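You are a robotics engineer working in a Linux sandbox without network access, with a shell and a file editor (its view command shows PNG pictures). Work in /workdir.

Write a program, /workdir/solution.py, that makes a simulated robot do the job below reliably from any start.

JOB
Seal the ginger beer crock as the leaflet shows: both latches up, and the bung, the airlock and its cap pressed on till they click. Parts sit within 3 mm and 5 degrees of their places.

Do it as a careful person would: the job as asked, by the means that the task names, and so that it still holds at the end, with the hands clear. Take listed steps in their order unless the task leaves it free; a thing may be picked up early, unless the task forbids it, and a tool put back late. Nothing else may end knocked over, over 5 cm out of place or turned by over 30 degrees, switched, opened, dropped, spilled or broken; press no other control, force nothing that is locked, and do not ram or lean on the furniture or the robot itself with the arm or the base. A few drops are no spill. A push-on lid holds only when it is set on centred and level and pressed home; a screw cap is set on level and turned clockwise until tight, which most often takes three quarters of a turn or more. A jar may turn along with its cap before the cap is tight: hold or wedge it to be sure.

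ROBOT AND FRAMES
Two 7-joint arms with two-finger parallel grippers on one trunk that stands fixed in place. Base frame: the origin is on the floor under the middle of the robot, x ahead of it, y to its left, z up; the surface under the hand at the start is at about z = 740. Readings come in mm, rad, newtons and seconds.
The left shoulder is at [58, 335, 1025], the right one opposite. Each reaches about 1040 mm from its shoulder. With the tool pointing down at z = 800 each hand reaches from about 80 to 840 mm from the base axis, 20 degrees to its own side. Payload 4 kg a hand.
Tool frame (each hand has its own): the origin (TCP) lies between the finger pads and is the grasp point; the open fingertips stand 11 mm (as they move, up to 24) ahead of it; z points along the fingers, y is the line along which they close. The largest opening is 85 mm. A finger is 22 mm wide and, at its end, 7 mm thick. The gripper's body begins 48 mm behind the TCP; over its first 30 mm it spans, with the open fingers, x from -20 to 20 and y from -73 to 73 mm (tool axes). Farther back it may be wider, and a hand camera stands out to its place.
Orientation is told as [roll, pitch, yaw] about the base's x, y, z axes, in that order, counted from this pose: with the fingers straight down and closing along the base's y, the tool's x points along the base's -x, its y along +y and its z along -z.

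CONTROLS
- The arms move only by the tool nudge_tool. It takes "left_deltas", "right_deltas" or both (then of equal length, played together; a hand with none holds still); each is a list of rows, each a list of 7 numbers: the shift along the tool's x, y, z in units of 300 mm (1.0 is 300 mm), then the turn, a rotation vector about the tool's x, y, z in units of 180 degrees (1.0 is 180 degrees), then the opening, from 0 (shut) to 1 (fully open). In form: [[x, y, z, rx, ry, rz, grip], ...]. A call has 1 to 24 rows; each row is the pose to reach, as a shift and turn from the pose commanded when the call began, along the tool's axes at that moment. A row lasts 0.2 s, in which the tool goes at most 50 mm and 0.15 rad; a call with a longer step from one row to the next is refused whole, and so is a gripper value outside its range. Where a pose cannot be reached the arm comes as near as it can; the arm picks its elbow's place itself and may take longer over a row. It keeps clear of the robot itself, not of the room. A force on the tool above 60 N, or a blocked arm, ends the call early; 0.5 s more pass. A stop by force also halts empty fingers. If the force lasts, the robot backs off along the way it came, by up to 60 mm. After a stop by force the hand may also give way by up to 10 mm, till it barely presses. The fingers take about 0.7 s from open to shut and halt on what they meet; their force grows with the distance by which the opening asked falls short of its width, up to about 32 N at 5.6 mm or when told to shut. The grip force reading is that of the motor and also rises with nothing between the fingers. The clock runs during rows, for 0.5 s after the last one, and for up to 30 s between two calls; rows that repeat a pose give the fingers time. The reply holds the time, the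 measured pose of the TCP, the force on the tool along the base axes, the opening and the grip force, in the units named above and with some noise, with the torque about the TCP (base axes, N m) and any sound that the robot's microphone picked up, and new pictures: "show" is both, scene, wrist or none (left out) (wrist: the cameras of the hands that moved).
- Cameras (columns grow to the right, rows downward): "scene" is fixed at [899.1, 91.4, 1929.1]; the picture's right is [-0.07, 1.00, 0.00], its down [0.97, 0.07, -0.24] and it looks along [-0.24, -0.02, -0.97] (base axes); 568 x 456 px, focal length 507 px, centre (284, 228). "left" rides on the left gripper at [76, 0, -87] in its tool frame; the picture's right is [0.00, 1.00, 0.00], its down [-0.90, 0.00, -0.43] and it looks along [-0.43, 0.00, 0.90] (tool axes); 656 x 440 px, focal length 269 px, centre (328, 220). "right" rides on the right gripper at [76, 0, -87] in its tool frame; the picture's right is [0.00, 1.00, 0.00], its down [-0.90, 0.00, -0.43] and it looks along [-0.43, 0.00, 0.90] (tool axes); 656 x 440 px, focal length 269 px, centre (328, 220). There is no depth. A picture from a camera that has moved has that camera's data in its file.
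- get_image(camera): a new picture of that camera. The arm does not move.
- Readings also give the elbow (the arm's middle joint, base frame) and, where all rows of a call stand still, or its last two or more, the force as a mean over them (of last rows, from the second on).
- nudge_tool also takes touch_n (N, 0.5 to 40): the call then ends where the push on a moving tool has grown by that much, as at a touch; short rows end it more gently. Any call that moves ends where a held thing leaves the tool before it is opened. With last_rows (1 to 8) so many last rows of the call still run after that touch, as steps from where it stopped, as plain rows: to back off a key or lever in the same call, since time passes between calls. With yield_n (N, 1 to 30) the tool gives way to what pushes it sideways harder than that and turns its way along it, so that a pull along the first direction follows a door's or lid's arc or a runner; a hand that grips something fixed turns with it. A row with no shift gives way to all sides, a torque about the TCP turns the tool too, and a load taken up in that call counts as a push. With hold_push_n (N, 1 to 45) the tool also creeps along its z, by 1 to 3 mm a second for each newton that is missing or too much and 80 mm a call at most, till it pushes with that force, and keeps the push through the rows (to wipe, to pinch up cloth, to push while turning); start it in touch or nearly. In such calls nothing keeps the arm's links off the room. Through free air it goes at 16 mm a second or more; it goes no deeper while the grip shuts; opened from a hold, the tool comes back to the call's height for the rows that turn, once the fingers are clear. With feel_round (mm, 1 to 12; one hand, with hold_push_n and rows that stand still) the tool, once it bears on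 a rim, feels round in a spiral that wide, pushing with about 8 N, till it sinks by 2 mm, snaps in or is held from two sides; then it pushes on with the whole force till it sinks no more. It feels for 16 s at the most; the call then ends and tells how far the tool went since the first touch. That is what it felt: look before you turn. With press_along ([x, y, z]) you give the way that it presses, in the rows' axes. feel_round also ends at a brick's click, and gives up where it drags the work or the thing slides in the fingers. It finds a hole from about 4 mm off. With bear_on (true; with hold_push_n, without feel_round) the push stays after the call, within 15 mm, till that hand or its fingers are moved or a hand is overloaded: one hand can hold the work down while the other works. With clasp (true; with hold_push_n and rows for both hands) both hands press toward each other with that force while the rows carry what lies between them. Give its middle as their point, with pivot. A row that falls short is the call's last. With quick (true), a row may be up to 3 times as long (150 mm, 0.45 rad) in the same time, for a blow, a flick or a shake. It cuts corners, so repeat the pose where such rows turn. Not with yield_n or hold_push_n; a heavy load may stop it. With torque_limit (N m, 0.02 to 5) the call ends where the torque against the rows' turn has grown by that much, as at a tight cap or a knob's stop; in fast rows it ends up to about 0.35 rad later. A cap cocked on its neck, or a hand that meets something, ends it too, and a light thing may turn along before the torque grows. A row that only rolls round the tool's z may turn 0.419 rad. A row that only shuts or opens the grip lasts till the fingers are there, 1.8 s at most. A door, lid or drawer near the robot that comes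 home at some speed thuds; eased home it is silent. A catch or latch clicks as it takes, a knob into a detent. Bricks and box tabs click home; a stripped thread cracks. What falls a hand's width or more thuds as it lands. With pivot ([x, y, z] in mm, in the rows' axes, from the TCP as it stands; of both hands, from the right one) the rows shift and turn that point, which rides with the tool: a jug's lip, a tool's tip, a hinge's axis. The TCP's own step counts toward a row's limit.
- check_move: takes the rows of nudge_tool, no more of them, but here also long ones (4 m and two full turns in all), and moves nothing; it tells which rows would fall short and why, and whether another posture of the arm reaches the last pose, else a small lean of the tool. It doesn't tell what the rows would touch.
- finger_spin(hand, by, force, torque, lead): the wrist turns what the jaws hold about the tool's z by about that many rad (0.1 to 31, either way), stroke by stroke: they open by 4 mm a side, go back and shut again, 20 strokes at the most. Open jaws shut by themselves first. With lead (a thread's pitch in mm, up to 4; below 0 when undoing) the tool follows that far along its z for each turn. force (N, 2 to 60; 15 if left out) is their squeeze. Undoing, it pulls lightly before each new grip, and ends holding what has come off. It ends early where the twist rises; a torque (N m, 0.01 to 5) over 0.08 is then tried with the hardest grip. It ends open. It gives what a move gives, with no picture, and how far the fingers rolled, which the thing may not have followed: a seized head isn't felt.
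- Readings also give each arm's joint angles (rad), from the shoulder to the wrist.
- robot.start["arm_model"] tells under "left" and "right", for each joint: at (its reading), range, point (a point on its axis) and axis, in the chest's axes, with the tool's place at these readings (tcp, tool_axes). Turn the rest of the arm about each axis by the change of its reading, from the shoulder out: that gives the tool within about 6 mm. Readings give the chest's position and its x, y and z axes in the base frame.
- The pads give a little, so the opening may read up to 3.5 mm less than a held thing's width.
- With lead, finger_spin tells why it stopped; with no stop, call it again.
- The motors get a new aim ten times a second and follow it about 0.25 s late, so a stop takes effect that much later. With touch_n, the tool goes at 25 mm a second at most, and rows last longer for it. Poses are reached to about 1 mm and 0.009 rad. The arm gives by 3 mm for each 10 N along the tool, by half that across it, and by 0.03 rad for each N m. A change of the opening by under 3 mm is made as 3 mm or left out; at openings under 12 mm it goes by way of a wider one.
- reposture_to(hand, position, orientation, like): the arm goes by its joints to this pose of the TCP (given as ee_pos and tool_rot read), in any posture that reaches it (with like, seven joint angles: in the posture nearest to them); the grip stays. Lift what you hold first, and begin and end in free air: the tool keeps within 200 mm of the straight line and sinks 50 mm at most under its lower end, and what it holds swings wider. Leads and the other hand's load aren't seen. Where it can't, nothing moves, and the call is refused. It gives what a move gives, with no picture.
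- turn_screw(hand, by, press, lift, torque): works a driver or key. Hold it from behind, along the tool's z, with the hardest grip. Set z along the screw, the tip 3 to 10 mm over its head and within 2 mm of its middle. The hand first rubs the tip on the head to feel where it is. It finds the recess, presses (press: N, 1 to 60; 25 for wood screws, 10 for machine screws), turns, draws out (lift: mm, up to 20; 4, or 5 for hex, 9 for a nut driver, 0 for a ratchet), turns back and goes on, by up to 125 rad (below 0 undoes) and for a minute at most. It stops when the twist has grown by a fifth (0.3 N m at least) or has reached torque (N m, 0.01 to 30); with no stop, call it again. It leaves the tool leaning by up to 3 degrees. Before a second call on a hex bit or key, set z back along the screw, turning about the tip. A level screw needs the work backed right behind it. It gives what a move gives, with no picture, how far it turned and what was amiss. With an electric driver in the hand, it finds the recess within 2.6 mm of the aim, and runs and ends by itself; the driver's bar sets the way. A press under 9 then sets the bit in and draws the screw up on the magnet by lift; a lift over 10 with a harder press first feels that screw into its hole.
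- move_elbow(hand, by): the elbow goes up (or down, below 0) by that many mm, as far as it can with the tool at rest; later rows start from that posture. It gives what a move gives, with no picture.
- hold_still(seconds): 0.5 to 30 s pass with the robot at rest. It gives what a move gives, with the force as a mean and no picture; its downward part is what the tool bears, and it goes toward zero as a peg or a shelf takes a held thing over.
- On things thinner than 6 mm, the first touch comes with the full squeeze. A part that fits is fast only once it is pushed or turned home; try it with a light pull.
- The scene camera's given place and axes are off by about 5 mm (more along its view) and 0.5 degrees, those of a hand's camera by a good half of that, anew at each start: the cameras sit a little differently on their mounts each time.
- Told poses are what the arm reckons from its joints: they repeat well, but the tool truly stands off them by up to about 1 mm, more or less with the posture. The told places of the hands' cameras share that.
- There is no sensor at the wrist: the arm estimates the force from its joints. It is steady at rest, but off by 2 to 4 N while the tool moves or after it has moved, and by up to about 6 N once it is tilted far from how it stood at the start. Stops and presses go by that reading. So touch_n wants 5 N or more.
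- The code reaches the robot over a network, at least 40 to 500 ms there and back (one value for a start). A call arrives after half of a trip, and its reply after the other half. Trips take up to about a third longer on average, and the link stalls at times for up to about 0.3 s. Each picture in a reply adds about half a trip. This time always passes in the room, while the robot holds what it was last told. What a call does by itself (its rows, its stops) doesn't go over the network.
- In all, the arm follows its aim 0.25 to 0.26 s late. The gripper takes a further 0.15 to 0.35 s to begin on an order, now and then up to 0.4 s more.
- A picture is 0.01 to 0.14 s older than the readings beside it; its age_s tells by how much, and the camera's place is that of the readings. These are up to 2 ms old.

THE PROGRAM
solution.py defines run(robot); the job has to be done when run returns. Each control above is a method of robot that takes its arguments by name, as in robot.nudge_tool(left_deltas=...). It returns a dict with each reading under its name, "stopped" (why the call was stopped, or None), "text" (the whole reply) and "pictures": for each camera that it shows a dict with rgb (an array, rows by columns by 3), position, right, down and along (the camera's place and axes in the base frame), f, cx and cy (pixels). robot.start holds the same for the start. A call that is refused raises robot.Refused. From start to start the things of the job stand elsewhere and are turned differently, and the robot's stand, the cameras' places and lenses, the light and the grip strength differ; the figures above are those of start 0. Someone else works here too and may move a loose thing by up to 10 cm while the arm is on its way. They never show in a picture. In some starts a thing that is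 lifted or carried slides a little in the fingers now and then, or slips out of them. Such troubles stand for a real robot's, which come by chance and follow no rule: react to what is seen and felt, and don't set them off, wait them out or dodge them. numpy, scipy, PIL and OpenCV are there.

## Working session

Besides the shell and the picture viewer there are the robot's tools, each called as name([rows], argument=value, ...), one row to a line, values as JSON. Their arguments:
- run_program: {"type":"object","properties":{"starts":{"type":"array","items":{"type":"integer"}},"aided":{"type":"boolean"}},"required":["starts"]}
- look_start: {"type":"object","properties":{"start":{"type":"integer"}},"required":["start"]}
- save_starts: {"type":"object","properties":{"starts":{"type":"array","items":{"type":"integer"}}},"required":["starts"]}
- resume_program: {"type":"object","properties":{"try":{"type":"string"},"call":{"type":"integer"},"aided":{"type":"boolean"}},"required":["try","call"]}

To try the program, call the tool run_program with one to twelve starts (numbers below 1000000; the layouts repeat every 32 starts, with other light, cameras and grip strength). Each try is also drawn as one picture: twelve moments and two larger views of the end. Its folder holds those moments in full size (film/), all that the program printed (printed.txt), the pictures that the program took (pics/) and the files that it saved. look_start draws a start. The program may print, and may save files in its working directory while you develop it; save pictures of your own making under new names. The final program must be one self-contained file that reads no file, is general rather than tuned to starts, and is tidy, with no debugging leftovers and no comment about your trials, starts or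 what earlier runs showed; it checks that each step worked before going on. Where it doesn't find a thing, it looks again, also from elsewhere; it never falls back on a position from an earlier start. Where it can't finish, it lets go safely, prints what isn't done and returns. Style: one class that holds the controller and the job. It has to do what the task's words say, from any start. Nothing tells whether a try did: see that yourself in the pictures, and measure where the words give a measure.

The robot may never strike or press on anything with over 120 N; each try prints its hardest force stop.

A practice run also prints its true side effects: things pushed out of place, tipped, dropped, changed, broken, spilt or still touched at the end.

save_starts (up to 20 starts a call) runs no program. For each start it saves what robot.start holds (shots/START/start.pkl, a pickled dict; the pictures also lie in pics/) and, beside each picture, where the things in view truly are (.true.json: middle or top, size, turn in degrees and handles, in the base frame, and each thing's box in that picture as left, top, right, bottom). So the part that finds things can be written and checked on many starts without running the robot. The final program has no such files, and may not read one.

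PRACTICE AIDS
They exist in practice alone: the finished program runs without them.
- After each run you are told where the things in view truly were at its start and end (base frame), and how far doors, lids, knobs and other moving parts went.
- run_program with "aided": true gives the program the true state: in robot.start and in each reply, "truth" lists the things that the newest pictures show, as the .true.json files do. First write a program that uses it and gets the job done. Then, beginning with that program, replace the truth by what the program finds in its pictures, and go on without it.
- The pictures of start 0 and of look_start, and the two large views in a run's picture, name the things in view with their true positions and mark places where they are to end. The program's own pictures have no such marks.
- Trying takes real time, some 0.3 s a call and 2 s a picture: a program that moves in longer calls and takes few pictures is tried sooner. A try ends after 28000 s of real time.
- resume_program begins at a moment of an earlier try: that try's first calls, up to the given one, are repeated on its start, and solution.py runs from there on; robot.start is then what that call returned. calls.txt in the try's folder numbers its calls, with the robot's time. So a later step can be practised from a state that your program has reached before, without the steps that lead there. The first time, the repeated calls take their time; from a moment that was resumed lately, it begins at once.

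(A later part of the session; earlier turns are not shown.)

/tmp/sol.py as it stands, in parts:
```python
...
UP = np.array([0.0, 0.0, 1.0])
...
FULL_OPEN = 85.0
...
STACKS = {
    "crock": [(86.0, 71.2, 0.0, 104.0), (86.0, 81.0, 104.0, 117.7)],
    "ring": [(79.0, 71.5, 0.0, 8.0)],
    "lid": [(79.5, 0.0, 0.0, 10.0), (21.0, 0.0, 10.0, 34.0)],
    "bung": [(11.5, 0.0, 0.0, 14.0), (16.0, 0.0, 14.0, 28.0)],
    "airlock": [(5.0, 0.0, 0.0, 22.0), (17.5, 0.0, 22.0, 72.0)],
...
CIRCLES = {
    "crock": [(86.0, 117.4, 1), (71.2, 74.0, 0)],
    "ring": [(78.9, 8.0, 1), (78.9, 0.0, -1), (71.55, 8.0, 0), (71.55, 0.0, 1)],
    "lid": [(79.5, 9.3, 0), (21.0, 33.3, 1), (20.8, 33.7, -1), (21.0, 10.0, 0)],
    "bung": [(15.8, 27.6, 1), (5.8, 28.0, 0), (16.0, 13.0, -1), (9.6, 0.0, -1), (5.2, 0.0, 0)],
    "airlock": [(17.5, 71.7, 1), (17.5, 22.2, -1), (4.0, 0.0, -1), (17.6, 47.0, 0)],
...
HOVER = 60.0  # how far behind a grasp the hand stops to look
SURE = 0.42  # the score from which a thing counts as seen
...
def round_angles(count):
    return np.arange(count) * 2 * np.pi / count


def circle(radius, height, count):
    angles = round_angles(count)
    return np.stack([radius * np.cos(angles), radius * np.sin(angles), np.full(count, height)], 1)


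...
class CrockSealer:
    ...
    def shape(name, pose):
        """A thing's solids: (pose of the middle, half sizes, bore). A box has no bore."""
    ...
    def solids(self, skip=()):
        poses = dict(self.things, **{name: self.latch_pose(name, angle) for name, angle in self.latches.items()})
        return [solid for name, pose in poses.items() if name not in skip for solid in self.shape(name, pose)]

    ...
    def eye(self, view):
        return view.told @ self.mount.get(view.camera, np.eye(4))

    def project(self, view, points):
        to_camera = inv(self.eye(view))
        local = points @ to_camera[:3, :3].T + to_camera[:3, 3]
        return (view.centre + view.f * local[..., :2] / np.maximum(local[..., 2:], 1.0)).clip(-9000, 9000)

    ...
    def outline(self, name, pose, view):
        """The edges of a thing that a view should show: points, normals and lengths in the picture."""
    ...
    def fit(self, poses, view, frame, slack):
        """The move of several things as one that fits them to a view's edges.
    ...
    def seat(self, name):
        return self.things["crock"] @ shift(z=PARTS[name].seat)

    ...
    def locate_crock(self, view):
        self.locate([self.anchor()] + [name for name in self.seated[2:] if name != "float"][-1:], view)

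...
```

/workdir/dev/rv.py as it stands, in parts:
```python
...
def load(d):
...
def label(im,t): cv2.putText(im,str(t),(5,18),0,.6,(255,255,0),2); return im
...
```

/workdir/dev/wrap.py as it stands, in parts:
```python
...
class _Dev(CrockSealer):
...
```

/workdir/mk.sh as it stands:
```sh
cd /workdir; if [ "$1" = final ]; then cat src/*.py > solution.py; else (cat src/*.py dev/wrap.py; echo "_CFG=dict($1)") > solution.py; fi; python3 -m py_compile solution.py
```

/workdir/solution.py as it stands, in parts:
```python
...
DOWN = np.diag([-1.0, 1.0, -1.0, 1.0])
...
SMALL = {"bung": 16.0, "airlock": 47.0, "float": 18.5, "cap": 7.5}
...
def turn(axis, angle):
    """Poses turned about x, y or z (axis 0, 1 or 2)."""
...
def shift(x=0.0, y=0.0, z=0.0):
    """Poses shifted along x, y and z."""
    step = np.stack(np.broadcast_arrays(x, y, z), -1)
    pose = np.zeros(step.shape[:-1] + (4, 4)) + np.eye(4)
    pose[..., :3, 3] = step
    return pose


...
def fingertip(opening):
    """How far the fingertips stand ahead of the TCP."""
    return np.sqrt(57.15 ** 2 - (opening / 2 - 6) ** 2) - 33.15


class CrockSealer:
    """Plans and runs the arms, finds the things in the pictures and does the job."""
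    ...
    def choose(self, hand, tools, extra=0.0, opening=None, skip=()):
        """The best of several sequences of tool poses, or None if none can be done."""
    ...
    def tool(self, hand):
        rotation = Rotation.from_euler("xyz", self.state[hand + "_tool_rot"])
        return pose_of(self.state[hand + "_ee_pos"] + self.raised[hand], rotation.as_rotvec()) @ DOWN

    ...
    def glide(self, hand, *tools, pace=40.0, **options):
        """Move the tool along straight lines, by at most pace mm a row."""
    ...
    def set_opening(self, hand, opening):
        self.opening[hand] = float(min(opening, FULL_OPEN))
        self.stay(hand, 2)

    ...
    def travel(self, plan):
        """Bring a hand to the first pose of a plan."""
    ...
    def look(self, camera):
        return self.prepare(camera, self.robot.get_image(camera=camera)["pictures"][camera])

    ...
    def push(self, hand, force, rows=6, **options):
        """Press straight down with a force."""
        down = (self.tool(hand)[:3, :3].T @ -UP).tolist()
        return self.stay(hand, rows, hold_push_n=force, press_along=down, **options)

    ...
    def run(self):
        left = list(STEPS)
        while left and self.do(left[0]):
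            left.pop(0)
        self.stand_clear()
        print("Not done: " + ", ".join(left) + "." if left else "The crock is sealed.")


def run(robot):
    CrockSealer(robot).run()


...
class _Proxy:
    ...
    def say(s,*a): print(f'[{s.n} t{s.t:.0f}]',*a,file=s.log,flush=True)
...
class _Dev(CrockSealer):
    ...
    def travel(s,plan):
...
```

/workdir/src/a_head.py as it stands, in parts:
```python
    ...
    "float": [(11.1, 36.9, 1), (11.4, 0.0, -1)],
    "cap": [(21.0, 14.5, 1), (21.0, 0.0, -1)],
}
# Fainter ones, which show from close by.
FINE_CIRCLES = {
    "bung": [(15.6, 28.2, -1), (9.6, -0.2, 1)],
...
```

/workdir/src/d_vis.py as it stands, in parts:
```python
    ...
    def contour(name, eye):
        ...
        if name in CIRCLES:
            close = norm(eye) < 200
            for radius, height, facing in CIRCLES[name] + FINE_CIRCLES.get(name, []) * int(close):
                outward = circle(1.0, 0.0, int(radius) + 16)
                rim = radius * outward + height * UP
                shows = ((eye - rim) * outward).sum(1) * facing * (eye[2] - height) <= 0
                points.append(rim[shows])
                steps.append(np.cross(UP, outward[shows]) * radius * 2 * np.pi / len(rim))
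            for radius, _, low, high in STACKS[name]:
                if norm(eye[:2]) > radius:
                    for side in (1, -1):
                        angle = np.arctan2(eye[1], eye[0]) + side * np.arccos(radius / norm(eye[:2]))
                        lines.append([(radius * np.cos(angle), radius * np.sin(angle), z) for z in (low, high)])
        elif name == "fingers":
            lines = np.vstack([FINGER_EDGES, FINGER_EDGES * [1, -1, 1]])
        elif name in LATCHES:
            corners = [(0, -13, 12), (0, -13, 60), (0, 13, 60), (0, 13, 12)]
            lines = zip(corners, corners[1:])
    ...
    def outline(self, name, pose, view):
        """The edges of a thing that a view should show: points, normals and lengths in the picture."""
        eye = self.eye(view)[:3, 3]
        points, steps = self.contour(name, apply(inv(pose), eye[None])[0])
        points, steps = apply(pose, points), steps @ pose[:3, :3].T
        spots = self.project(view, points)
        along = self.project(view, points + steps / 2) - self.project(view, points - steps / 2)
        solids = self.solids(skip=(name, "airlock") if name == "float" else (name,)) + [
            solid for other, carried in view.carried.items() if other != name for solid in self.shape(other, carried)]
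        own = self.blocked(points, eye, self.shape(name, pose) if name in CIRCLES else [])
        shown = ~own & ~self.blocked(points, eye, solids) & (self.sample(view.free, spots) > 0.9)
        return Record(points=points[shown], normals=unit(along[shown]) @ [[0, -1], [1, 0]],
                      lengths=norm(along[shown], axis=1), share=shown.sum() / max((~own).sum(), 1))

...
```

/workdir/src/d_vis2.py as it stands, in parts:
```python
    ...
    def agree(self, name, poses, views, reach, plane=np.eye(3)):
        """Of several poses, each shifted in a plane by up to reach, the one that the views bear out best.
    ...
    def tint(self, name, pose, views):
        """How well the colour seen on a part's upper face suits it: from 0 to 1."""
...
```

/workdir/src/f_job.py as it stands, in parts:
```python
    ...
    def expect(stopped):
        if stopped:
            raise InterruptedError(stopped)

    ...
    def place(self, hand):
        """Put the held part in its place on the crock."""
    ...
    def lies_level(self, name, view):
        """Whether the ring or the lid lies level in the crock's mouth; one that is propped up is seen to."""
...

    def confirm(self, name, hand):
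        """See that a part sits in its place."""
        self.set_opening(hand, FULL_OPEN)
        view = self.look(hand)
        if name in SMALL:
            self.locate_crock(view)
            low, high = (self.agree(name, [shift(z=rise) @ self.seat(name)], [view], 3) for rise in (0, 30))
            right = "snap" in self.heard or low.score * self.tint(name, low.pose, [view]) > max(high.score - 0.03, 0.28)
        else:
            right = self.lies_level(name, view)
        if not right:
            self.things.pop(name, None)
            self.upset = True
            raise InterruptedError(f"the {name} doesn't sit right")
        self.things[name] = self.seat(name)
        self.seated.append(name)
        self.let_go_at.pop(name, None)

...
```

View /workdir/m.png

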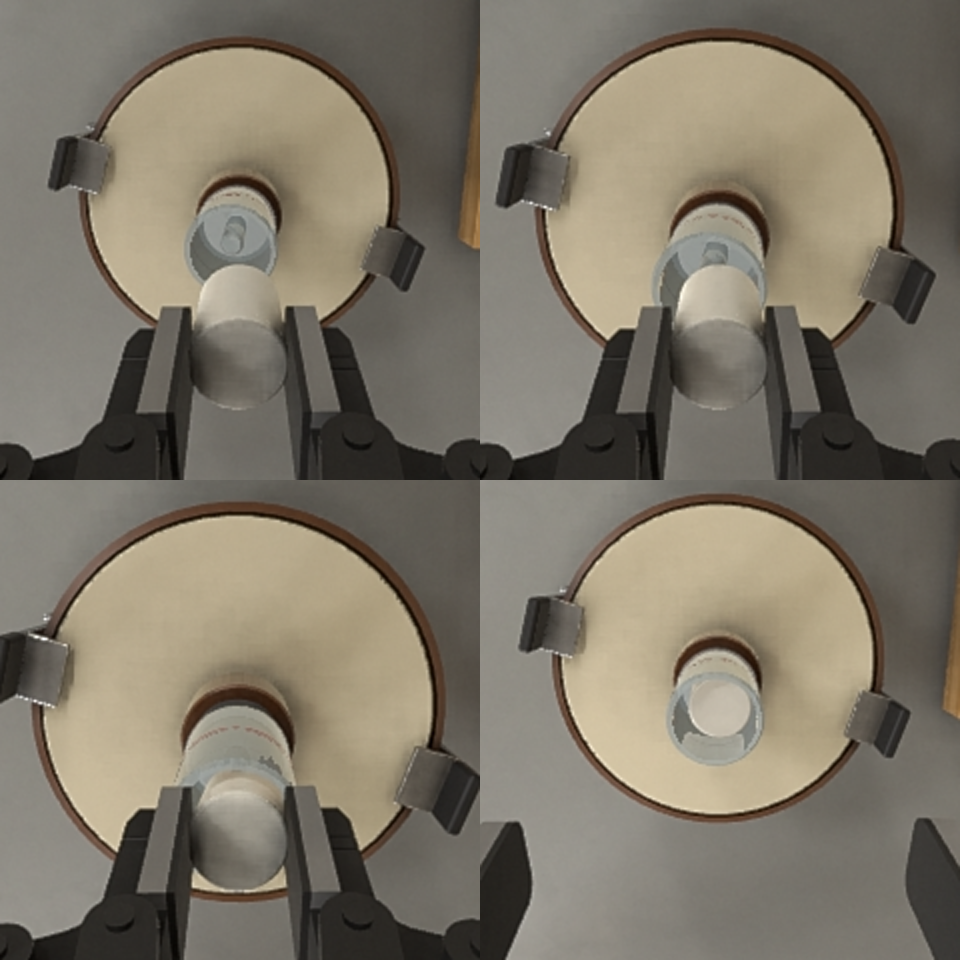

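```bash
cd /workdir && export OMP_NUM_THREADS=1 && cat > t52.py <<'E'
import pickle,glob,sys,numpy as np
n=0; H=[]
for d in sorted(glob.glob('runs/0[1-4]*')):
    try: S=pickle.load(open(d+'/shots.pkl','rb'))
    except Exception: continue
    rows=[]
    for i,x in enumerate(S):
        T=x['T']
        if 'float' in T and 'airlock' in T and 920<T['float']['centre'][2]<955 and np.hypot(*np.subtract(T['float']['centre'],T['airlock']['centre'])[:2])<8:
            rows.append((i,tuple(int(a) for a in np.subtract(T['float']['centre'],T['airlock']['centre'])),T['float']['tilt']))
    if not rows: continue
    n+=1; e=np.hypot(*rows[-1][1][:2]); H.append(e)
    if e>2.1 or max(r[2] for r in rows)>2: print(d[5:],rows[:2],rows[-1])
print(n,np.unique(np.round(H,1),return_counts=True))
E
python3 t52.py
```

```text
019_start0 [(63, (2, 1, 11), 0), (64, (2, 1, 11), 0)] (70, (2, 1, 11), 1)
019_start8 [(79, (-3, 0, 11), 0), (80, (-3, 0, 11), 0)] (86, (-2, 1, 11), 0)
022_start54 [(103, (1, -3, 35), 2), (104, (1, -3, 11), 0)] (120, (1, -3, 11), 0)
036_start64 [(57, (1, -2, 32), 0), (58, (1, -2, 11), 0)] (65, (1, -2, 11), 1)
037_start88 [(71, (1, 2, 30), 0), (72, (1, 2, 11), 0)] (79, (2, 2, 11), 0)
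041_start105 [(108, (1, -1, 30), 1), (109, (1, -2, 11), 0)] (116, (1, -2, 11), 0)
041_start98 [(130, (-4, 1, 11), 1), (131, (-1, 1, 10), 1)] (148, (-2, 1, 11), 3)
042_start109 [(63, (0, -2, 33), 11), (64, (3, -1, 10), 0)] (71, (3, -1, 11), 1)
75 (array([0. , 1. , 1.4, 2. , 2.2, 2.8, 3.2]), array([14, 24, 24,  5,  5,  1,  2]))
```

```bash
cd /workdir && cat t48.py; cat dev/rv.py; tail -3 solution.py; sed -n 205,220p runs/042_start109/calls.txt | cut -c1-150
```

```text
from dev.rv import *
import re
from multiprocessing import Pool
def one(d):
    L=open(d+'/log.txt').read(); K=re.findall(r'#(\d+) confirm float',L)
    if not K: return []
    start,S=load(d[5:]); out=[]
    for k in K:
        s,v=at(start,S,int(k)); s.locate_crock(v); P=m.shift(z=np.array([0,30]))@s.seat('float')
        R=[s.agree('float',[p],[v],3) for p in P]
        k0=re.findall(r'#(\d+) confirm airlock',L)[-1]; s0,v0=at(start,S,int(k0)); s0.locate_crock(v0); s0.things['airlock']=s0.seat('airlock'); e=s0.agree('float',[s0.seat('float')],[v0],3)
        out.append([int(d[14:]),R[0].score,R[0].score-R[1].score,s.tint('float',R[0].pose,[v]),e.score,s0.tint('float',e.pose,[v0])])
    return out
if __name__=='__main__':
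    D=sorted(sum((glob.glob('runs/'+a) for a in sys.argv[1:]),[])); R=np.array(sum(Pool(2).map(one,D,1),[])); print(len(R))
    for j,n in enumerate(['score','margin','tint','empty score','empty tint']): print(n,np.sort(R[:,j+1])[:5],np.sort(R[:,j+1])[-5:])
from dev.vt import *
import copy
m=load_sol()
def load(d):
    d=glob.glob('/workdir/runs/'+d)[0]
    S=pickle.load(open(d+'/shots.pkl','rb')); start=pickle.load(open(d+'/start.pkl','rb'))
    for x in S: x['pic']['rgb']=cv2.imdecode(x['pic']['rgb'],-1)
    if 'rides' not in S[0]['snap']:
        import re,os
        s=make(m,start); [mkview(s,x) for x in S[:3]]
        for x in S: x['snap']['rides']=s.rides
        f='/tmp/mt_'+os.path.basename(d)
        if not os.path.exists(f):
            MT={}; RA=make(m,start).raised
            for k in re.finditer(r'\[(\d+) t\d+\] calibrate (\w+)',open(d+'/log.txt').read()):
                I=[i for i,x in enumerate(S) if x['n']<=int(k[1])][-6:]
                s,_=at(start,S,I[0]); s.mount={}; s.fit_mount(k[2],[mkview(s,S[i]) for i in I]); MT.update(s.mount); RA[k[2]]=s.raised[k[2]]
            pickle.dump((MT,RA),open(f,'wb'))
        MT,RA=pickle.load(open(f,'rb'))
        for x in S: x['snap'].update(mount=MT,raised=RA)
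    return start,S
def at(start,S,i):
    [S[i]["snap"].get("let_go_at",{}).pop(n,None) for n in S[i]["snap"]["seated"]]
    s=make(m,start); vars(s).update(copy.deepcopy(S[i]['snap'])); s.mount={k:v for k,v in s.mount.items() if v.ndim==2}; return s,mkview(s,S[i])
def items(s,v): return list({k:p for k,p in s.things.items() if k!='rest'}.items())+list(v.carried.items())+[(n,s.latch_pose(n,a)) for n,a in s.latches.items()]
def label(im,t): cv2.putText(im,str(t),(5,18),0,.6,(255,255,0),2); return im
def mid(n,p): return (p@[0,0,m.STACKS[n][-1][3]/2,1])[:3]
if __name__=='__main__':
    I=[]; k=1; raw=False
    for a in sys.argv[1:]:
        if '_' in a: start,S=load(a); continue
        if a=='raw': raw=not raw; continue
        s,v=at(start,S,int(a)); I.append(label(draw(s,v,[] if raw else items(s,v),mask=False),a))
    mont(I,'m.png',3 if len(I)>4 else 2,.9 if len(I)>4 else 1.2)
        for x in s.shots: x['pic']=dict(x['pic'],rgb=cv2.imencode('.png',np.asarray(x['pic']['rgb']))[1])
        _pickle.dump(s.shots,open('shots.pkl','wb')); _pickle.dump({k:v for k,v in robot.start.items() if k not in('pictures','truth')},open('start.pkl','wb'))
_CFG=dict()
205 316.3 s reposture_to
206 316.4 s get_image
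207 317.4 s nudge_tool
208 318.4 s nudge_tool
209 318.5 s get_image
210 319.6 s nudge_tool
211 322.1 s nudge_tool
212 322.2 s get_image
213 323.9 s nudge_tool
214 325.5 s nudge_tool
215 327.3 s nudge_tool
216 327.4 s get_image
217 329.2 s nudge_tool
218 331.2 s reposture_to
219 331.3 s get_image
220 332.6 s nudge_tool
```

```bash
cd /workdir && export OMP_NUM_THREADS=1 && cat > t53.py <<'E'
from dev.rv import *
import re
from multiprocessing import Pool
def one(d):
    try: L=open(d+'/log.txt').read()
    except Exception: return []
    K=re.findall(r'#(\d+) confirm float',L)
    if not K: return []
    start,S=load(d[5:]); out=[]
    for k in K:
        T=S[int(k)]['T']; true=np.subtract(T['float']['centre'],T['airlock']['centre'])
        if abs(true[2]-11)>2: continue
        s,v=at(start,S,int(k)); s.locate_crock(v)
        ends=[]
        for name in ('float','airlock'):
            f=s.agree(name,[s.seat(name)],[v],4); p=s.fit({name:f.pose},v,f.pose,(1,1,0,0,0,0))@f.pose; ends.append(p[:2,3])
            if name=='float': sc=f.score
        out.append([int(d[5:8]),int(d[14:]),sc,*(ends[0]-ends[1]),*true[:2]])
    return out
if __name__=='__main__':
    np.set_printoptions(precision=2,suppress=True,linewidth=150)
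    D=sorted(sum((glob.glob('runs/'+a) for a in sys.argv[1:]),[])); R=np.array(sum(Pool(2).map(one,D,1),[])); print(len(R))
    e=R[:,3:5]-R[:,5:7]; print(e.mean(0),e.std(0)); print(R[np.argsort(-np.hypot(*R[:,3:5].T))][:14]); print(R[np.argsort(-np.hypot(*e.T))][:5])
E
python3 t53.py '04[012]_*' '03[67]_*' 022_start54 019_start8
```

```text
40
[-0.23  0.17] [0.78 0.75]
[[ 22.    54.     0.34   2.39  -2.94   1.    -3.  ]
 [ 42.   107.     0.47   2.71   2.6    0.     0.  ]
 [ 40.    97.     0.61  -1.17  -2.62   0.    -1.  ]
 [ 41.   105.     0.32   1.96  -1.91   1.    -2.  ]
 [ 42.   109.     0.49   2.44  -0.35   3.    -1.  ]
 [ 37.    88.     0.42   0.73   2.35   1.     2.  ]
 [ 37.    90.     0.43   0.72   1.91   0.     2.  ]
 [ 36.    67.     0.42  -1.05   1.72   0.     1.  ]
 [ 19.     8.     0.49  -1.5    1.09  -3.     0.  ]
 [ 42.   115.     0.47  -0.24   1.62   0.     1.  ]
 [ 36.    64.     0.7    0.79  -1.36   1.    -2.  ]
 [ 42.   107.     0.23  -0.85   1.17   0.     0.  ]
 [ 37.    91.     0.55   1.31  -0.34   2.    -1.  ]
 [ 40.    96.     0.54   0.95  -0.94   1.    -1.  ]]
[[ 42.   107.     0.47   2.71   2.6    0.     0.  ]
 [ 40.    97.     0.61  -1.17  -2.62   0.    -1.  ]
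 [ 37.    89.     0.53  -0.74   0.21   0.     2.  ]
 [ 19.     8.     0.49  -1.5    1.09  -3.     0.  ]
 [ 42.   107.     0.23  -0.85   1.17   0.     0.  ]]
```

```bash
cd /workdir && export OMP_NUM_THREADS=1 && cat > t54.py <<'E'
from dev.rv import *
import re
ims=[]
for d in sys.argv[1:]:
    L=open('runs/'+d+'/log.txt').read(); start,S=load(d)
    for k in re.findall(r'#(\d+) confirm float',L):
        s,v=at(start,S,int(k)); s.locate_crock(v)
        c=s.project(v,(s.seat('float')@[0,0,37,1])[None,:3])[0].astype(int)
        im=cv2.resize(v.picture['rgb'][c[1]-45:c[1]+35,c[0]-40:c[0]+40],None,fx=4,fy=4,interpolation=cv2.INTER_CUBIC)
        ims.append(label(im.copy(),d[4:]+' '+k))
while len(ims)%4: ims.append(ims[0]*0)
cv2.imwrite('m.png',np.vstack([np.hstack(ims[i:i+4]) for i in range(0,len(ims),4)])[:,:,::-1])
E
python3 t54.py 042_start107 040_start97 042_start109 037_start89 019_start8 022_start54 036_start64 042_start106 042_start113 042_start115 037_start88
```

```text
(no output)
```

View /workdir/m.png

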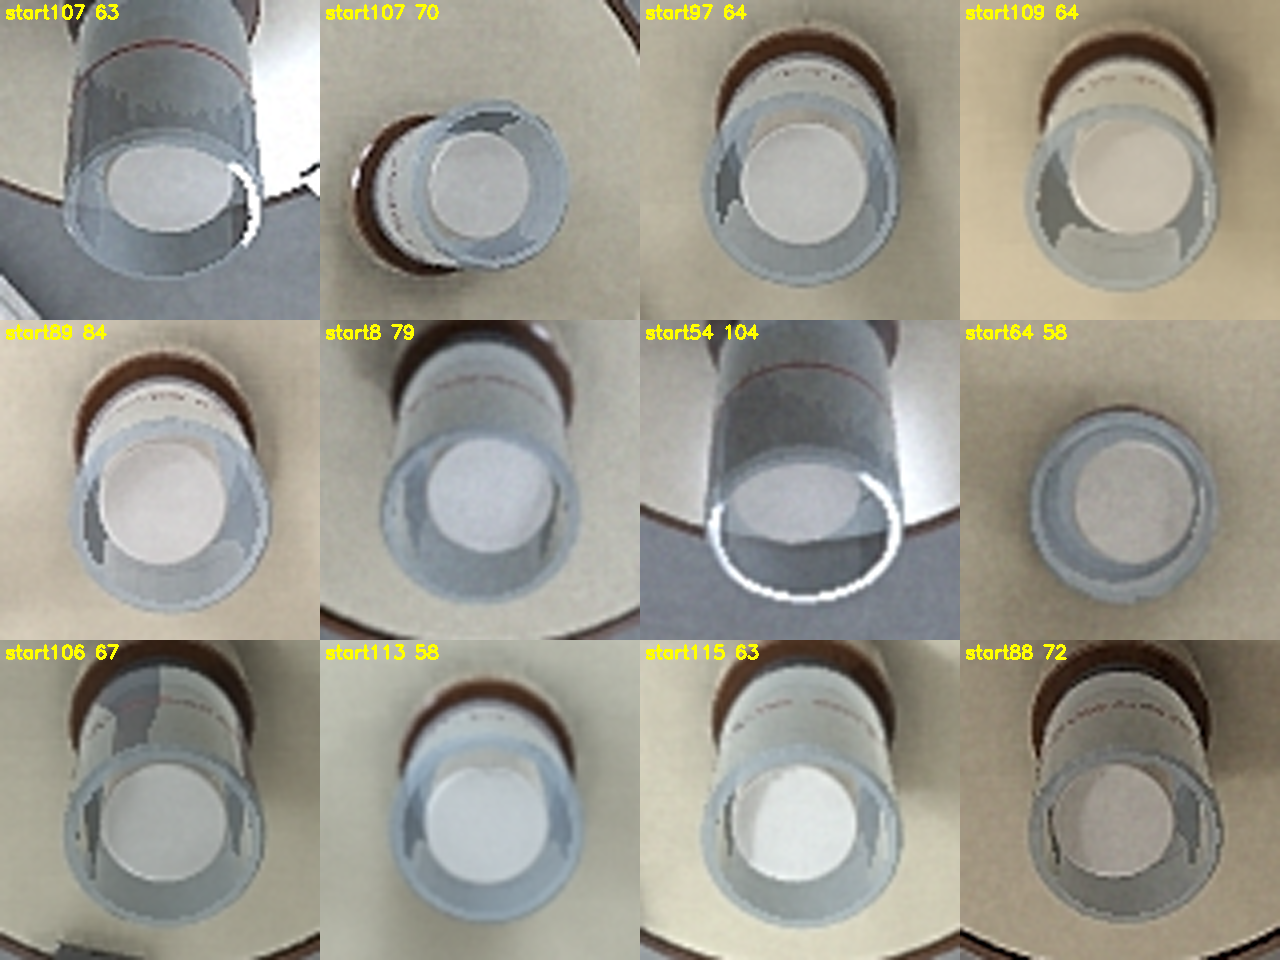

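```bash
cd /workdir && cp -r src src_bak6 && cat > /tmp/do1.txt <<'E'
hand='right'; s.things['float']=s.seat('float'); s.seated.append('float')
def rep(t):
    s.look(hand); p.say(t,p.T['float']['centre'],p.T['float']['tilt'],p.T['airlock']['centre'],p.T['airlock']['tilt'])
rep('before')
off=np.array([2.6,-0.7,0]); opening=30
top=np.array([573.5-0.3,39.3,943.0])
tools=shift(*(top-off/2))@turn(2,np.arctan2(off[1],off[0])+np.array([0,np.pi]))@DOWN@shift(0,opening/2+3.2,-fingertip(opening))
ways=np.stack([shift(z=90)@tools,shift(z=15)@tools,shift(z=-4)@tools],1)
plan=s.choose(hand,ways,0,opening,skip=SMALL)
s.set_opening(hand,opening); s.travel(plan); s.glide(hand,plan.tools[1],pace=20); rep('over')
s.glide(hand,plan.tools[2],pace=2,touch_n=6); rep('touch')
s.push(hand,3); rep('push')
s.glide(hand,shift(*-off)@s.aim[hand],pace=1); rep('drag')
s.glide(hand,shift(z=60)@s.aim[hand],pace=10); rep('lift')
E
python3 - <<'E'
import subprocess
do=open('/tmp/do1.txt').read()
subprocess.run(['sh','mk.sh',''])
t=open('solution.py').read().replace('_CFG=dict()',"_CFG=dict(resume=('042_start109',64),step='cap',do=%r)"%do)
open('solution.py','w').write(t)
E
tail -1 solution.py | cut -c1-100
```

```text
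_CFG=dict(resume=('042_start109',64),step='cap',do="hand='right'; s.things['float']=s.seat('float');
```

resume_program(try="042_start109", call=216, aided=true)

```text
start 109: the program ran to its end; ended at 344 s after 13 calls; force stops 0; side effects: none; picture: runs/043_start109/film.png
truly, at the start (base frame, mm): stoneware crock middle [570.0, 39.0, 799.0], turned -92.0 degrees; sealing ring middle [767.0, -346.0, 756.0], turned -94.0 degrees; crock lid middle [580.0, 283.0, 757.0], turned -106.0 degrees; airlock float middle [646.0, -146.0, 787.0], turned -75.0 degrees; rubber bung middle [598.0, -159.0, 783.0], turned -75.0 degrees; airlock middle [761.0, -12.0, 757.0], turned 170.0 degrees; airlock cap middle [690.0, -135.0, 776.0], turned -75.0 degrees; right crock latch middle [565.0, -85.0, 821.0], turned to 100.0 degrees (shut 0.0, open 100.0); left crock latch middle [575.0, 164.0, 821.0], turned to 100.0 degrees (shut 0.0, open 100.0); wooden parts block middle [671.0, -140.0, 754.0], turned -75.0 degrees; wooden cross rest middle [767.0, -346.0, 746.0], turned -94.0 degrees
truly, at the end (base frame, mm): stoneware crock middle [571.0, 39.0, 799.0], turned -92.0 degrees; sealing ring middle [571.0, 38.0, 848.0], turned -24.0 degrees; crock lid middle [572.0, 40.0, 869.0], turned -149.0 degrees; airlock float middle [571.0, 38.0, 925.0], turned -59.0 degrees; rubber bung middle [572.0, 40.0, 886.0], turned -58.0 degrees; airlock middle [572.0, 40.0, 914.0], turned -75.0 degrees; airlock cap middle [690.0, -135.0, 776.0], turned -75.0 degrees; right crock latch middle [568.0, -50.0, 859.0], turned to -0.0 degrees (shut 0.0, open 100.0); left crock latch middle [574.0, 128.0, 859.0], turned to -0.0 degrees (shut 0.0, open 100.0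); wooden parts block middle [670.0, -140.0, 754.0], turned -75.0 degrees; leaflet middle [944.0, 72.0, 873.0], turned -90.0 degrees
truly, parts that move: right crock latch turns from 0 (shut) to 100 (open) degrees: 100 at the start, -0 to 100 on the way, -0 at the end; left crock latch turns from 0 (shut) to 100 (open) degrees: 100 at the start, -0 to 100 on the way, -0 at the end
```

```bash
cd /workdir && cat runs/043_start109/log.txt | cut -c1-190
```

```text
[1 t0] before [574.0, 38.0, 925.0] 1 [573.0, 40.0, 914.0] 1
[5 t335] over [574.0, 38.0, 925.0] 1 [573.0, 40.0, 914.0] 1
[6 t338]    nudge r {'touch_n': 6} [567.8, 22.3, 966.9] F [0, 0, 3] w 29.6  stopped in row 10 (right hand): the force on the tool changed by as much as was asked; the
[7 t338] touch [574.0, 38.0, 925.0] 1 [573.0, 40.0, 914.0] 1
[8 t340]    nudge r {'hold_push_n': 3} [568.1, 21.8, 966.9] F [0, 0, 4] w 29.6  
[9 t340] push [575.0, 38.0, 925.0] 1 [573.0, 40.0, 914.0] 1
[11 t342] drag [572.0, 37.0, 925.0] 0 [572.0, 40.0, 914.0] 1
[13 t344] lift [571.0, 38.0, 925.0] 0 [572.0, 40.0, 914.0] 0
[13 t344] END cpu 1.240896965
```

```bash
cd /workdir && export OMP_NUM_THREADS=1 && cat > /tmp/e1.py <<'E'
from dev.ed import *
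rep('''    "cap": [(21.0, 14.5, 1), (21.0, 0.0, -1)],
}''','''    "cap": [(21.0, 14.5, 1), (21.0, 0.0, -1)],
    "airlock top": [(17.45, 72.0, 0), (15.05, 72.0, 0)],
    "float top": [(11.05, 36.9, 0)],
}''')
rep("for radius, _, low, high in STACKS[name]:\n                if norm(eye","for radius, _, low, high in STACKS.get(name, []):\n                if norm(eye")
rep('''        solids = self.solids(skip=(name, "airlock") if name == "float" else (name,)) + [''','''        solids = self.solids(skip=("float", "airlock") if name == "float" or "top" in name else (name,)) + [''')
rep("self.shape(name, pose) if name in CIRCLES else []","self.shape(name, pose) if name in STACKS else []")
E
PYTHONPATH=. python3 /tmp/e1.py; sh mk.sh ""; cat > t53.py <<'E'
from dev.rv import *
import re
from multiprocessing import Pool
def meas(s,v):
    ends=[]; sc=[]; c=np.eye(4)
    for name in ('airlock','float'):
        f=s.agree(name+' top',[c@s.seat(name)],[v],3.5); p=s.fit({name+' top':f.pose},v,f.pose,(1,1,0,0,0,0))@f.pose; ends.append(p[:2,3]); sc.append(f.score)
        c=m.shift(*(p-s.seat(name))[:2,3])
    return sc,ends[1]-ends[0]
def one(d):
    try: L=open(d+'/log.txt').read()
    except Exception: return []
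    K=re.findall(r'#(\d+) confirm float',L)
    if not K: return []
    start,S=load(d[5:]); out=[]
    for k in K:
        T=S[int(k)]['T']; true=np.subtract(T['float']['centre'],T['airlock']['centre'])
        if abs(true[2]-11)>2: continue
        s,v=at(start,S,int(k)); s.locate_crock(v); sc,o=meas(s,v)
        hi=s.agree('float top',[m.shift(z=30)@s.seat('float')],[v],3).score
        k0=re.findall(r'#(\d+) confirm airlock',L)[-1]; s0,v0=at(start,S,int(k0)); s0.locate_crock(v0); s0.things['airlock']=s0.seat('airlock')
        out.append([int(d[5:8]),int(d[14:]),*sc,*o,*true[:2],hi,meas(s0,v0)[0][1]])
    return out
if __name__=='__main__':
    np.set_printoptions(precision=2,suppress=True,linewidth=150)
    D=sorted(sum((glob.glob('runs/'+a) for a in sys.argv[1:]),[])); R=np.array(sum(Pool(2).map(one,D,1),[])); print(len(R))
    e=R[:,4:6]-R[:,6:8]; print(e.mean(0),e.std(0)); print(R[np.argsort(-np.hypot(*R[:,4:6].T))][:12]); print(R[np.argsort(-np.hypot(*e.T))][:4])
    for j in (2,3,8,9): print(j,np.sort(R[:,j])[:4],np.sort(R[:,j])[-4:])
E
python3 t53.py '04[012]_*' '03[67]_*' 022_start54 019_start8
```

```text
40
[-0.47  0.17] [0.79 0.55]
[[ 42.   109.     0.57   0.64   2.9   -0.72   3.    -1.     0.31   0.34]
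 [ 36.    75.     0.74   0.73  -2.43   1.5    0.     1.     0.65   0.15]
 [ 36.    64.     0.59   0.66  -0.84  -2.56   1.    -2.     0.55   0.17]
 [ 36.    67.     0.44   0.63  -1.58   2.     0.     1.     0.06   0.17]
 [ 22.    54.     0.68   0.59   0.97  -2.11   1.    -3.     0.06   0.17]
 [ 37.    88.     0.49   0.65   0.73   2.03   1.     2.     0.09   0.09]
 [ 41.   105.     0.5    0.66   1.5   -1.53   1.    -2.     0.01   0.34]
 [ 19.     8.     0.54   0.75  -1.63   1.32  -3.     0.     0.1    0.15]
 [ 37.    90.     0.49   0.68   0.66   1.9    0.     2.     0.07   0.31]
 [ 37.    89.     0.52   0.61  -0.42   1.77   0.     2.     0.3    0.05]
 [ 40.    96.     0.48   0.7    1.01  -1.48   1.    -1.     0.38   0.2 ]
 [ 42.   115.     0.55   0.68  -0.17   1.68   0.     1.     0.1    0.35]]
[[36.   75.    0.74  0.73 -2.43  1.5   0.    1.    0.65  0.15]
 [40.   96.    0.67  0.76 -1.42 -0.79  1.   -1.    0.68  0.2 ]
 [36.   64.    0.59  0.66 -0.84 -2.56  1.   -2.    0.55  0.17]
 [19.    8.    0.54  0.75 -1.63  1.32 -3.    0.    0.1   0.15]]
2 [0.35 0.4  0.41 0.44] [0.59 0.67 0.68 0.74]
3 [0.53 0.56 0.58 0.59] [0.75 0.75 0.75 0.76]
8 [0.01 0.06 0.06 0.06] [0.38 0.55 0.65 0.68]
9 [0.04 0.05 0.06 0.06] [0.34 0.34 0.35 0.38]
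```

```bash
cd /workdir && export OMP_NUM_THREADS=1 && cat > t54.py <<'E'
from dev.rv import *
import re
ims=[]
for d in sys.argv[1:]:
    L=open('runs/'+d+'/log.txt').read(); start,S=load(d)
    for k in re.findall(r'#(\d+) confirm float',L):
        s,v=at(start,S,int(k)); s.locate_crock(v)
        c=s.project(v,(s.seat('float')@[0,0,37,1])[None,:3])[0].astype(int)
        im=cv2.resize(v.picture['rgb'][c[1]-35:c[1]+35,c[0]-35:c[0]+35],None,fx=5,fy=5,interpolation=cv2.INTER_CUBIC).copy(); C=np.eye(4)
        for name in ('airlock','float'):
            f=s.agree(name+' top',[C@s.seat(name)],[v],3.5); p=s.fit({name+' top':f.pose},v,f.pose,(1,1,0,0,0,0))@f.pose;C=m.shift(*(p-s.seat(name))[:2,3])
            for q in s.project(v,s.outline(name+' top',p,v).points): cv2.circle(im,((q-c+35+.5)*5).astype(int).tolist(),1,(255,0,0),-1)
        T=S[int(k)]['T']; print(d,k,T['float']['centre'],T['airlock']['centre'],T['airlock']['tilt'],np.round(s.eye(v)[:3,3]),np.round(s.eye(v)[:3,0],1))
        ims.append(label(im.copy(),d[4:]+' '+k))
while len(ims)%3: ims.append(ims[0]*0)
cv2.imwrite('m.png',np.vstack([np.hstack(ims[i:i+3]) for i in range(0,len(ims),3)])[:,:,::-1])
E
python3 t54.py 036_start75 040_start96 036_start64 036_start67 019_start8
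```

```text
036_start75 66 [673.0, -64.0, 925.0] [673.0, -65.0, 914.0] 0 [ 688.  -63. 1149.] [ 0.3 -1.   0. ]
040_start96 61 [689.0, 40.0, 925.0] [688.0, 41.0, 914.0] 0 [ 704.   37. 1144.] [-0. -1. -0.]
040_start96 68 [689.0, 40.0, 925.0] [688.0, 41.0, 914.0] 0 [ 683.   99. 1183.] [-0.  -1.   0.2]
040_start96 75 [689.0, 40.0, 925.0] [688.0, 41.0, 914.0] 0 [ 684.   98. 1184.] [-0.  -1.   0.2]
040_start96 82 [689.0, 40.0, 925.0] [688.0, 41.0, 914.0] 0 [ 683.   99. 1184.] [-0.  -1.   0.2]
036_start64 58 [689.0, 37.0, 925.0] [688.0, 39.0, 914.0] 0 [ 700.   37. 1144.] [ 0. -1. -0.]
036_start67 73 [544.0, 27.0, 925.0] [544.0, 26.0, 914.0] 1 [ 617.   24. 1122.] [-0. -1.  0.]
019_start8 79 [580.0, -132.0, 925.0] [583.0, -132.0, 914.0] 0 [ 517. -171. 1119.] [-0.5  0.9  0. ]
```

View /workdir/m.png

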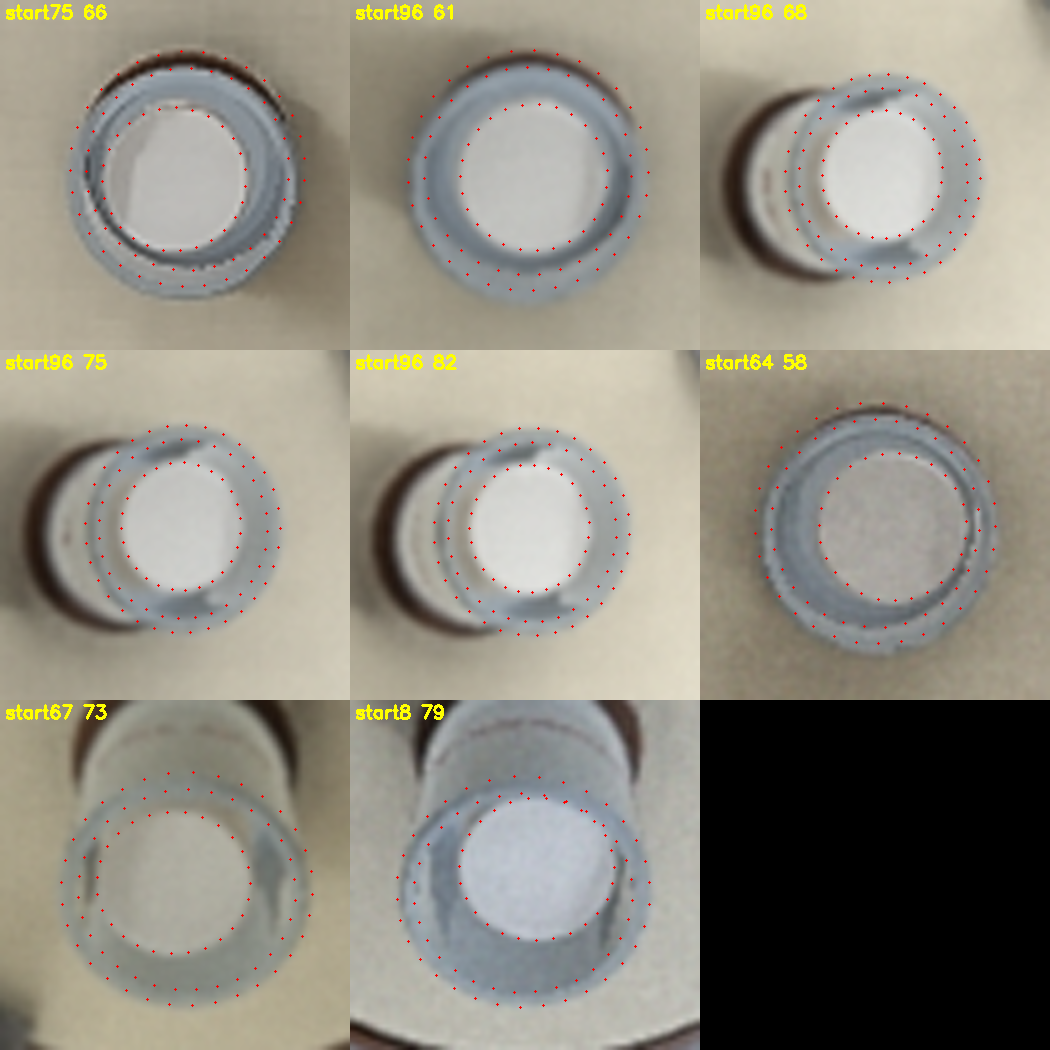

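```bash
cd /workdir && export OMP_NUM_THREADS=1 && cat > t53.py <<'E'
from dev.rv import *
import re
from multiprocessing import Pool
def one(d):
    try: L=open(d+'/log.txt').read()
    except Exception: return []
    K=re.findall(r'#(\d+) confirm float',L)
    if not K: return []
    start,S=load(d[5:]); out=[]
    for k in K[:1]:
        T=S[int(k)]['T']; true=np.subtract(T['float']['centre'],T['airlock']['centre'])
        if abs(true[2]-11)>2: continue
        s,v=at(start,S,int(k)); s.locate_crock(v)
        f=s.agree('float top',[s.seat('float')],[v],4); p=(s.fit({'float top':f.pose},v,f.pose,(1,1,0,0,0,0))@f.pose)[:2,3]
        A=s.seat('airlock'); refs=[A[:2,3]]
        for n,sl in (('airlock',1),('airlock',.3),('airlock top',1),('airlock top',.3)):
            refs.append((s.fit({n:A},v,A,(sl,sl,0,0,0,0))@A)[:2,3])
        out.append([int(d[5:8]),int(d[14:]),*true[:2],*np.ravel([p-r for r in refs])])
    return out
if __name__=='__main__':
    np.set_printoptions(precision=1,suppress=True,linewidth=150)
    D=sorted(sum((glob.glob('runs/'+a) for a in sys.argv[1:]),[])); R=np.array(sum(Pool(2).map(one,D,1),[])); print(len(R))
    for j in range(4,14,2):
        e=R[:,j:j+2]-R[:,2:4]; print(j,[f'{x:.2f}' for x in (*e.mean(0),*e.std(0))],np.sort(np.hypot(*e.T))[-4:])
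    print(R[np.argsort(-np.hypot(*R[:,4:6].T))][:12])
E
python3 t53.py '04[012]_*' '03[67]_*' 022_start54 019_start8
```

```text
36
4 ['-0.15', '0.14', '0.56', '0.64'] [1.5 1.5 1.6 1.7]
6 ['-0.21', '0.23', '0.50', '0.57'] [1.1 1.1 1.4 1.8]
8 ['-0.19', '0.22', '0.50', '0.58'] [1.1 1.2 1.3 1.8]
10 ['-0.33', '0.15', '0.60', '0.49'] [1.2 1.5 1.5 2.4]
12 ['-0.26', '0.17', '0.49', '0.52'] [1.1 1.1 1.4 1.6]
[[ 22.   54.    1.   -3.    0.9  -2.1   1.   -1.9   0.9  -2.    0.9  -2.2   0.9  -2.2]
 [ 36.   64.    1.   -2.    0.7  -2.    0.8  -1.3   0.8  -1.5   0.9  -1.7   0.9  -1.8]
 [ 37.   88.    1.    2.    0.9   1.8   0.7   2.    0.7   2.    0.8   2.1   0.8   2. ]
 [ 37.   90.    0.    2.    0.2   2.    0.5   1.9   0.4   2.    0.5   1.9   0.4   1.9]
 [ 41.  105.    1.   -2.    1.6  -1.    1.4  -1.4   1.5  -1.3   1.3  -1.5   1.5  -1.3]
 [ 37.   91.    2.   -1.    1.8  -0.3   1.4  -0.3   1.6  -0.3   1.   -0.9   1.1  -0.8]
 [ 42.  115.    0.    1.    0.    1.8  -0.    1.7  -0.    1.7  -0.2   1.7  -0.1   1.7]
 [ 42.  109.    3.   -1.    1.6  -0.3   2.3  -0.4   2.3  -0.4   2.9  -0.6   2.8  -0.5]
 [ 19.    8.   -3.    0.   -1.4   0.5  -1.4   0.9  -1.4   0.9  -1.8   0.9  -1.7   0.9]
 [ 36.   67.    0.    1.   -0.5   1.3  -0.8   1.6  -0.8   1.5  -0.9   1.5  -1.    1.6]
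 [ 36.   75.    0.    1.   -0.4   1.1  -0.    1.   -0.1   1.1  -0.1   1.2  -0.1   1.2]
 [ 36.   66.    0.    1.   -0.3   1.2  -0.2   1.1  -0.2   1.1  -0.4   0.8  -0.3   0.9]]
```

```bash
cd /workdir && export OMP_NUM_THREADS=1 && cat > /tmp/e1.py <<'E'
from dev.ed import *
rep('''    def confirm(self, name, hand):
        """See that a part sits in its place."""
        self.set_opening(hand, FULL_OPEN)
        view = self.look(hand)
        if name in SMALL:
            self.locate_crock(view)
            low, high = (self.agree(name, [shift(z=rise) @ self.seat(name)], [view], 3) for rise in (0, 30))
            right = "snap" in self.heard or low.score * self.tint(name, low.pose, [view]) > max(high.score - 0.03, 0.28)
        else:
            right = self.lies_level(name, view)
        if not right:
            self.things.pop(name, None)
            self.upset = True
            raise InterruptedError(f"the {name} doesn't sit right")
        self.things[name] = self.seat(name)
''','''    def stands_low(self, name, view):
        """Whether a small part is seen down in its place, and not perched over it."""
        shown, least = ("float top", SURE) if name == "float" else (name, 0.28)
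        low, high = (self.agree(shown, [shift(z=rise) @ self.seat(name)], [view], 4) for rise in (0, 30))
        return low.score * self.tint(name, low.pose, [view]) > max(high.score - 0.03, least)

    def centre_float(self, hand, view):
        """The float has play in the airlock: if it stands far off the axis, slide it back with one fingertip."""
        opening, leans = 30, np.array([0, 0.3, 0.55])[:, None]
        ways = (turn(2, round_angles(12))[:, None, None] @ turn(0, leans) @ shift(y=opening / 2 + 3)
                @ turn(2, round_angles(2)) @ DOWN @ shift(z=-fingertip(opening)))
        for _ in range(3):
            poses = self.seat("airlock"), self.agree("float top", [self.seat("float")], [view], 4).pose
            axis, foot = (self.fit({name: pose}, view, pose, (0.3, 0.3, 0, 0, 0, 0)) @ pose
                          for name, pose in zip(("airlock top", "float top"), poses))
            offset = (foot - axis)[:3, 3] * [1, 1, 0]
            tips = shift(*STACKS["float"][-1][3] * UP - offset / 2) @ foot @ ways
            tools = np.stack([shift(z=15) @ tips @ shift(z=-HOVER), shift(z=15) @ tips, shift(z=-4) @ tips], -3)
            plan = norm(offset) > 2.2 and self.choose(hand, tools, 8 * leans, opening, skip=SMALL)
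            if not plan:
                return
            self.set_opening(hand, opening)
            self.travel(plan)
            self.expect(self.glide(hand, plan.tools[1], pace=20))
            if self.glide(hand, plan.tools[2], pace=2, touch_n=6):
                self.push(hand, 3)
                self.glide(hand, shift(*-offset) @ self.aim[hand], pace=1)
            self.expect(self.glide(hand, shift(z=15) @ self.aim[hand], plan.tools[0], pace=15))
            view = self.inspect(hand)

    def inspect(self, hand):
        """A view of the work with the fingers out of the way."""
        self.set_opening(hand, FULL_OPEN)
        view = self.look(hand)
        if "lid" in self.seated:
            self.locate_crock(view)
        return view

    def confirm(self, name, hand):
        """See that a part sits in its place."""
        view = self.inspect(hand)
        if name in SMALL:
            right = "snap" in self.heard or self.stands_low(name, view)
        else:
            right = self.lies_level(name, view)
        if not right:
            self.things.pop(name, None)
            self.upset = True
            raise InterruptedError(f"the {name} doesn't sit right")
        if name == "float":
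            self.centre_float(hand, view)
        self.things[name] = self.seat(name)
''')
E
PYTHONPATH=. python3 /tmp/e1.py; sh mk.sh ""; cat > t48.py <<'E'
from dev.rv import *
import re
from multiprocessing import Pool
def one(d):
    try: L=open(d+'/log.txt').read()
    except Exception: return []
    K=re.findall(r'#(\d+) confirm float',L)
    if not K: return []
    start,S=load(d[5:]); out=[]
    for k in K:
        T=S[int(k)]['T']; true=np.subtract(T['float']['centre'],T['airlock']['centre'])
        s,v=at(start,S,int(k)); s.locate_crock(v); P=m.shift(z=np.array([0,30]))@s.seat('float')
        R=[s.agree('float top',[p],[v],4) for p in P]
        if abs(true[2]-11)>2: print('not in',d,k,true,R[0].score,R[1].score,s.stands_low('float',v)); continue
        k0=re.findall(r'#(\d+) confirm airlock',L)[-1]; s0,v0=at(start,S,int(k0)); s0.locate_crock(v0); s0.things['airlock']=s0.seat('airlock'); e=s0.agree('float top',[s0.seat('float')],[v0],4)
        out.append([int(d[14:]),R[0].score,R[0].score-R[1].score,s.tint('float',R[0].pose,[v]),e.score,e.score*s0.tint('float',e.pose,[v0]),s.stands_low('float',v)])
    return out
if __name__=='__main__':
    np.set_printoptions(precision=2,suppress=True,linewidth=150)
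    D=sorted(sum((glob.glob('runs/'+a) for a in sys.argv[1:]),[])); R=np.array(sum(Pool(2).map(one,D,1),[])); print(len(R))
    for j,n in enumerate(['score','margin','tint','empty score','empty s*tint','ok']): print(n,np.sort(R[:,j+1])[:5],np.sort(R[:,j+1])[-5:])
E
python3 t48.py '04[012]_*' '03[0-7]_*' '02[2-9]_*'
```

```text
not in runs/041_start98 98 [-6. -7. 47.] 0.33491714520388277 0.23445706618914788 False
not in runs/041_start98 124 [-6. -7. 47.] 0.40685004907012323 0.4698980231122363 False
54
score [0.54 0.55 0.55 0.57 0.57] [0.74 0.75 0.76 0.76 0.77]
margin [0.08 0.09 0.13 0.23 0.24] [0.61 0.61 0.63 0.64 0.67]
tint [1. 1. 1. 1. 1.] [1. 1. 1. 1. 1.]
empty score [0.   0.01 0.05 0.05 0.06] [0.35 0.37 0.38 0.39 0.41]
empty s*tint [0. 0. 0. 0. 0.] [0.27 0.3  0.32 0.34 0.38]
ok [1. 1. 1. 1. 1.] [1. 1. 1. 1. 1.]
```

```bash
cd /workdir && sed -i 's/("float top", SURE) if name/("float top", 0.46) if name/' src/f_job.py && cat >> dev/wrap.py <<'E'
_insp=CrockSealer.inspect
def _inspect(s,hand):
    v=_insp(s,hand); T=s.robot.T
    if 'airlock' in s.seated and 'float' in T: s.say('float-airlock',np.subtract(T['float']['centre'],T['airlock']['centre']),'lean',f'{np.degrees(np.arccos(-s.tool(hand)[2,2])):.0f}')
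    return v
_Dev.inspect=_inspect
E
grep -n "confirm float" runs/040_start96/log.txt runs/042_start107/log.txt; sh mk.sh "resume=('040_start96',61),step='float',do=\"s.heard=''; s.confirm('float',[h for h in HANDS if s.tool(h)[2,3]<1150][0])\""; sed -i 's/norm(offset) > 2.2/norm(offset) > 0.2/' solution.py
```

```text
runs/040_start96/log.txt:119:[210 t342] #61 confirm float 0.77 1.00 
runs/040_start96/log.txt:127:[228 t379] #68 confirm float 0.54 1.00 
runs/040_start96/log.txt:135:[243 t409] #75 confirm float 0.56 1.00 
runs/040_start96/log.txt:143:[258 t441] #82 confirm float 0.54 1.00 err 0.5 -0.4 -0.5 tilt 0.0/0
runs/042_start107/log.txt:120:[212 t321] #63 confirm float 0.13 1.00 
runs/042_start107/log.txt:128:[229 t362] #70 confirm float 0.36 1.00 err 2.6 -0.4 -0.5 tilt 0.0/0
```

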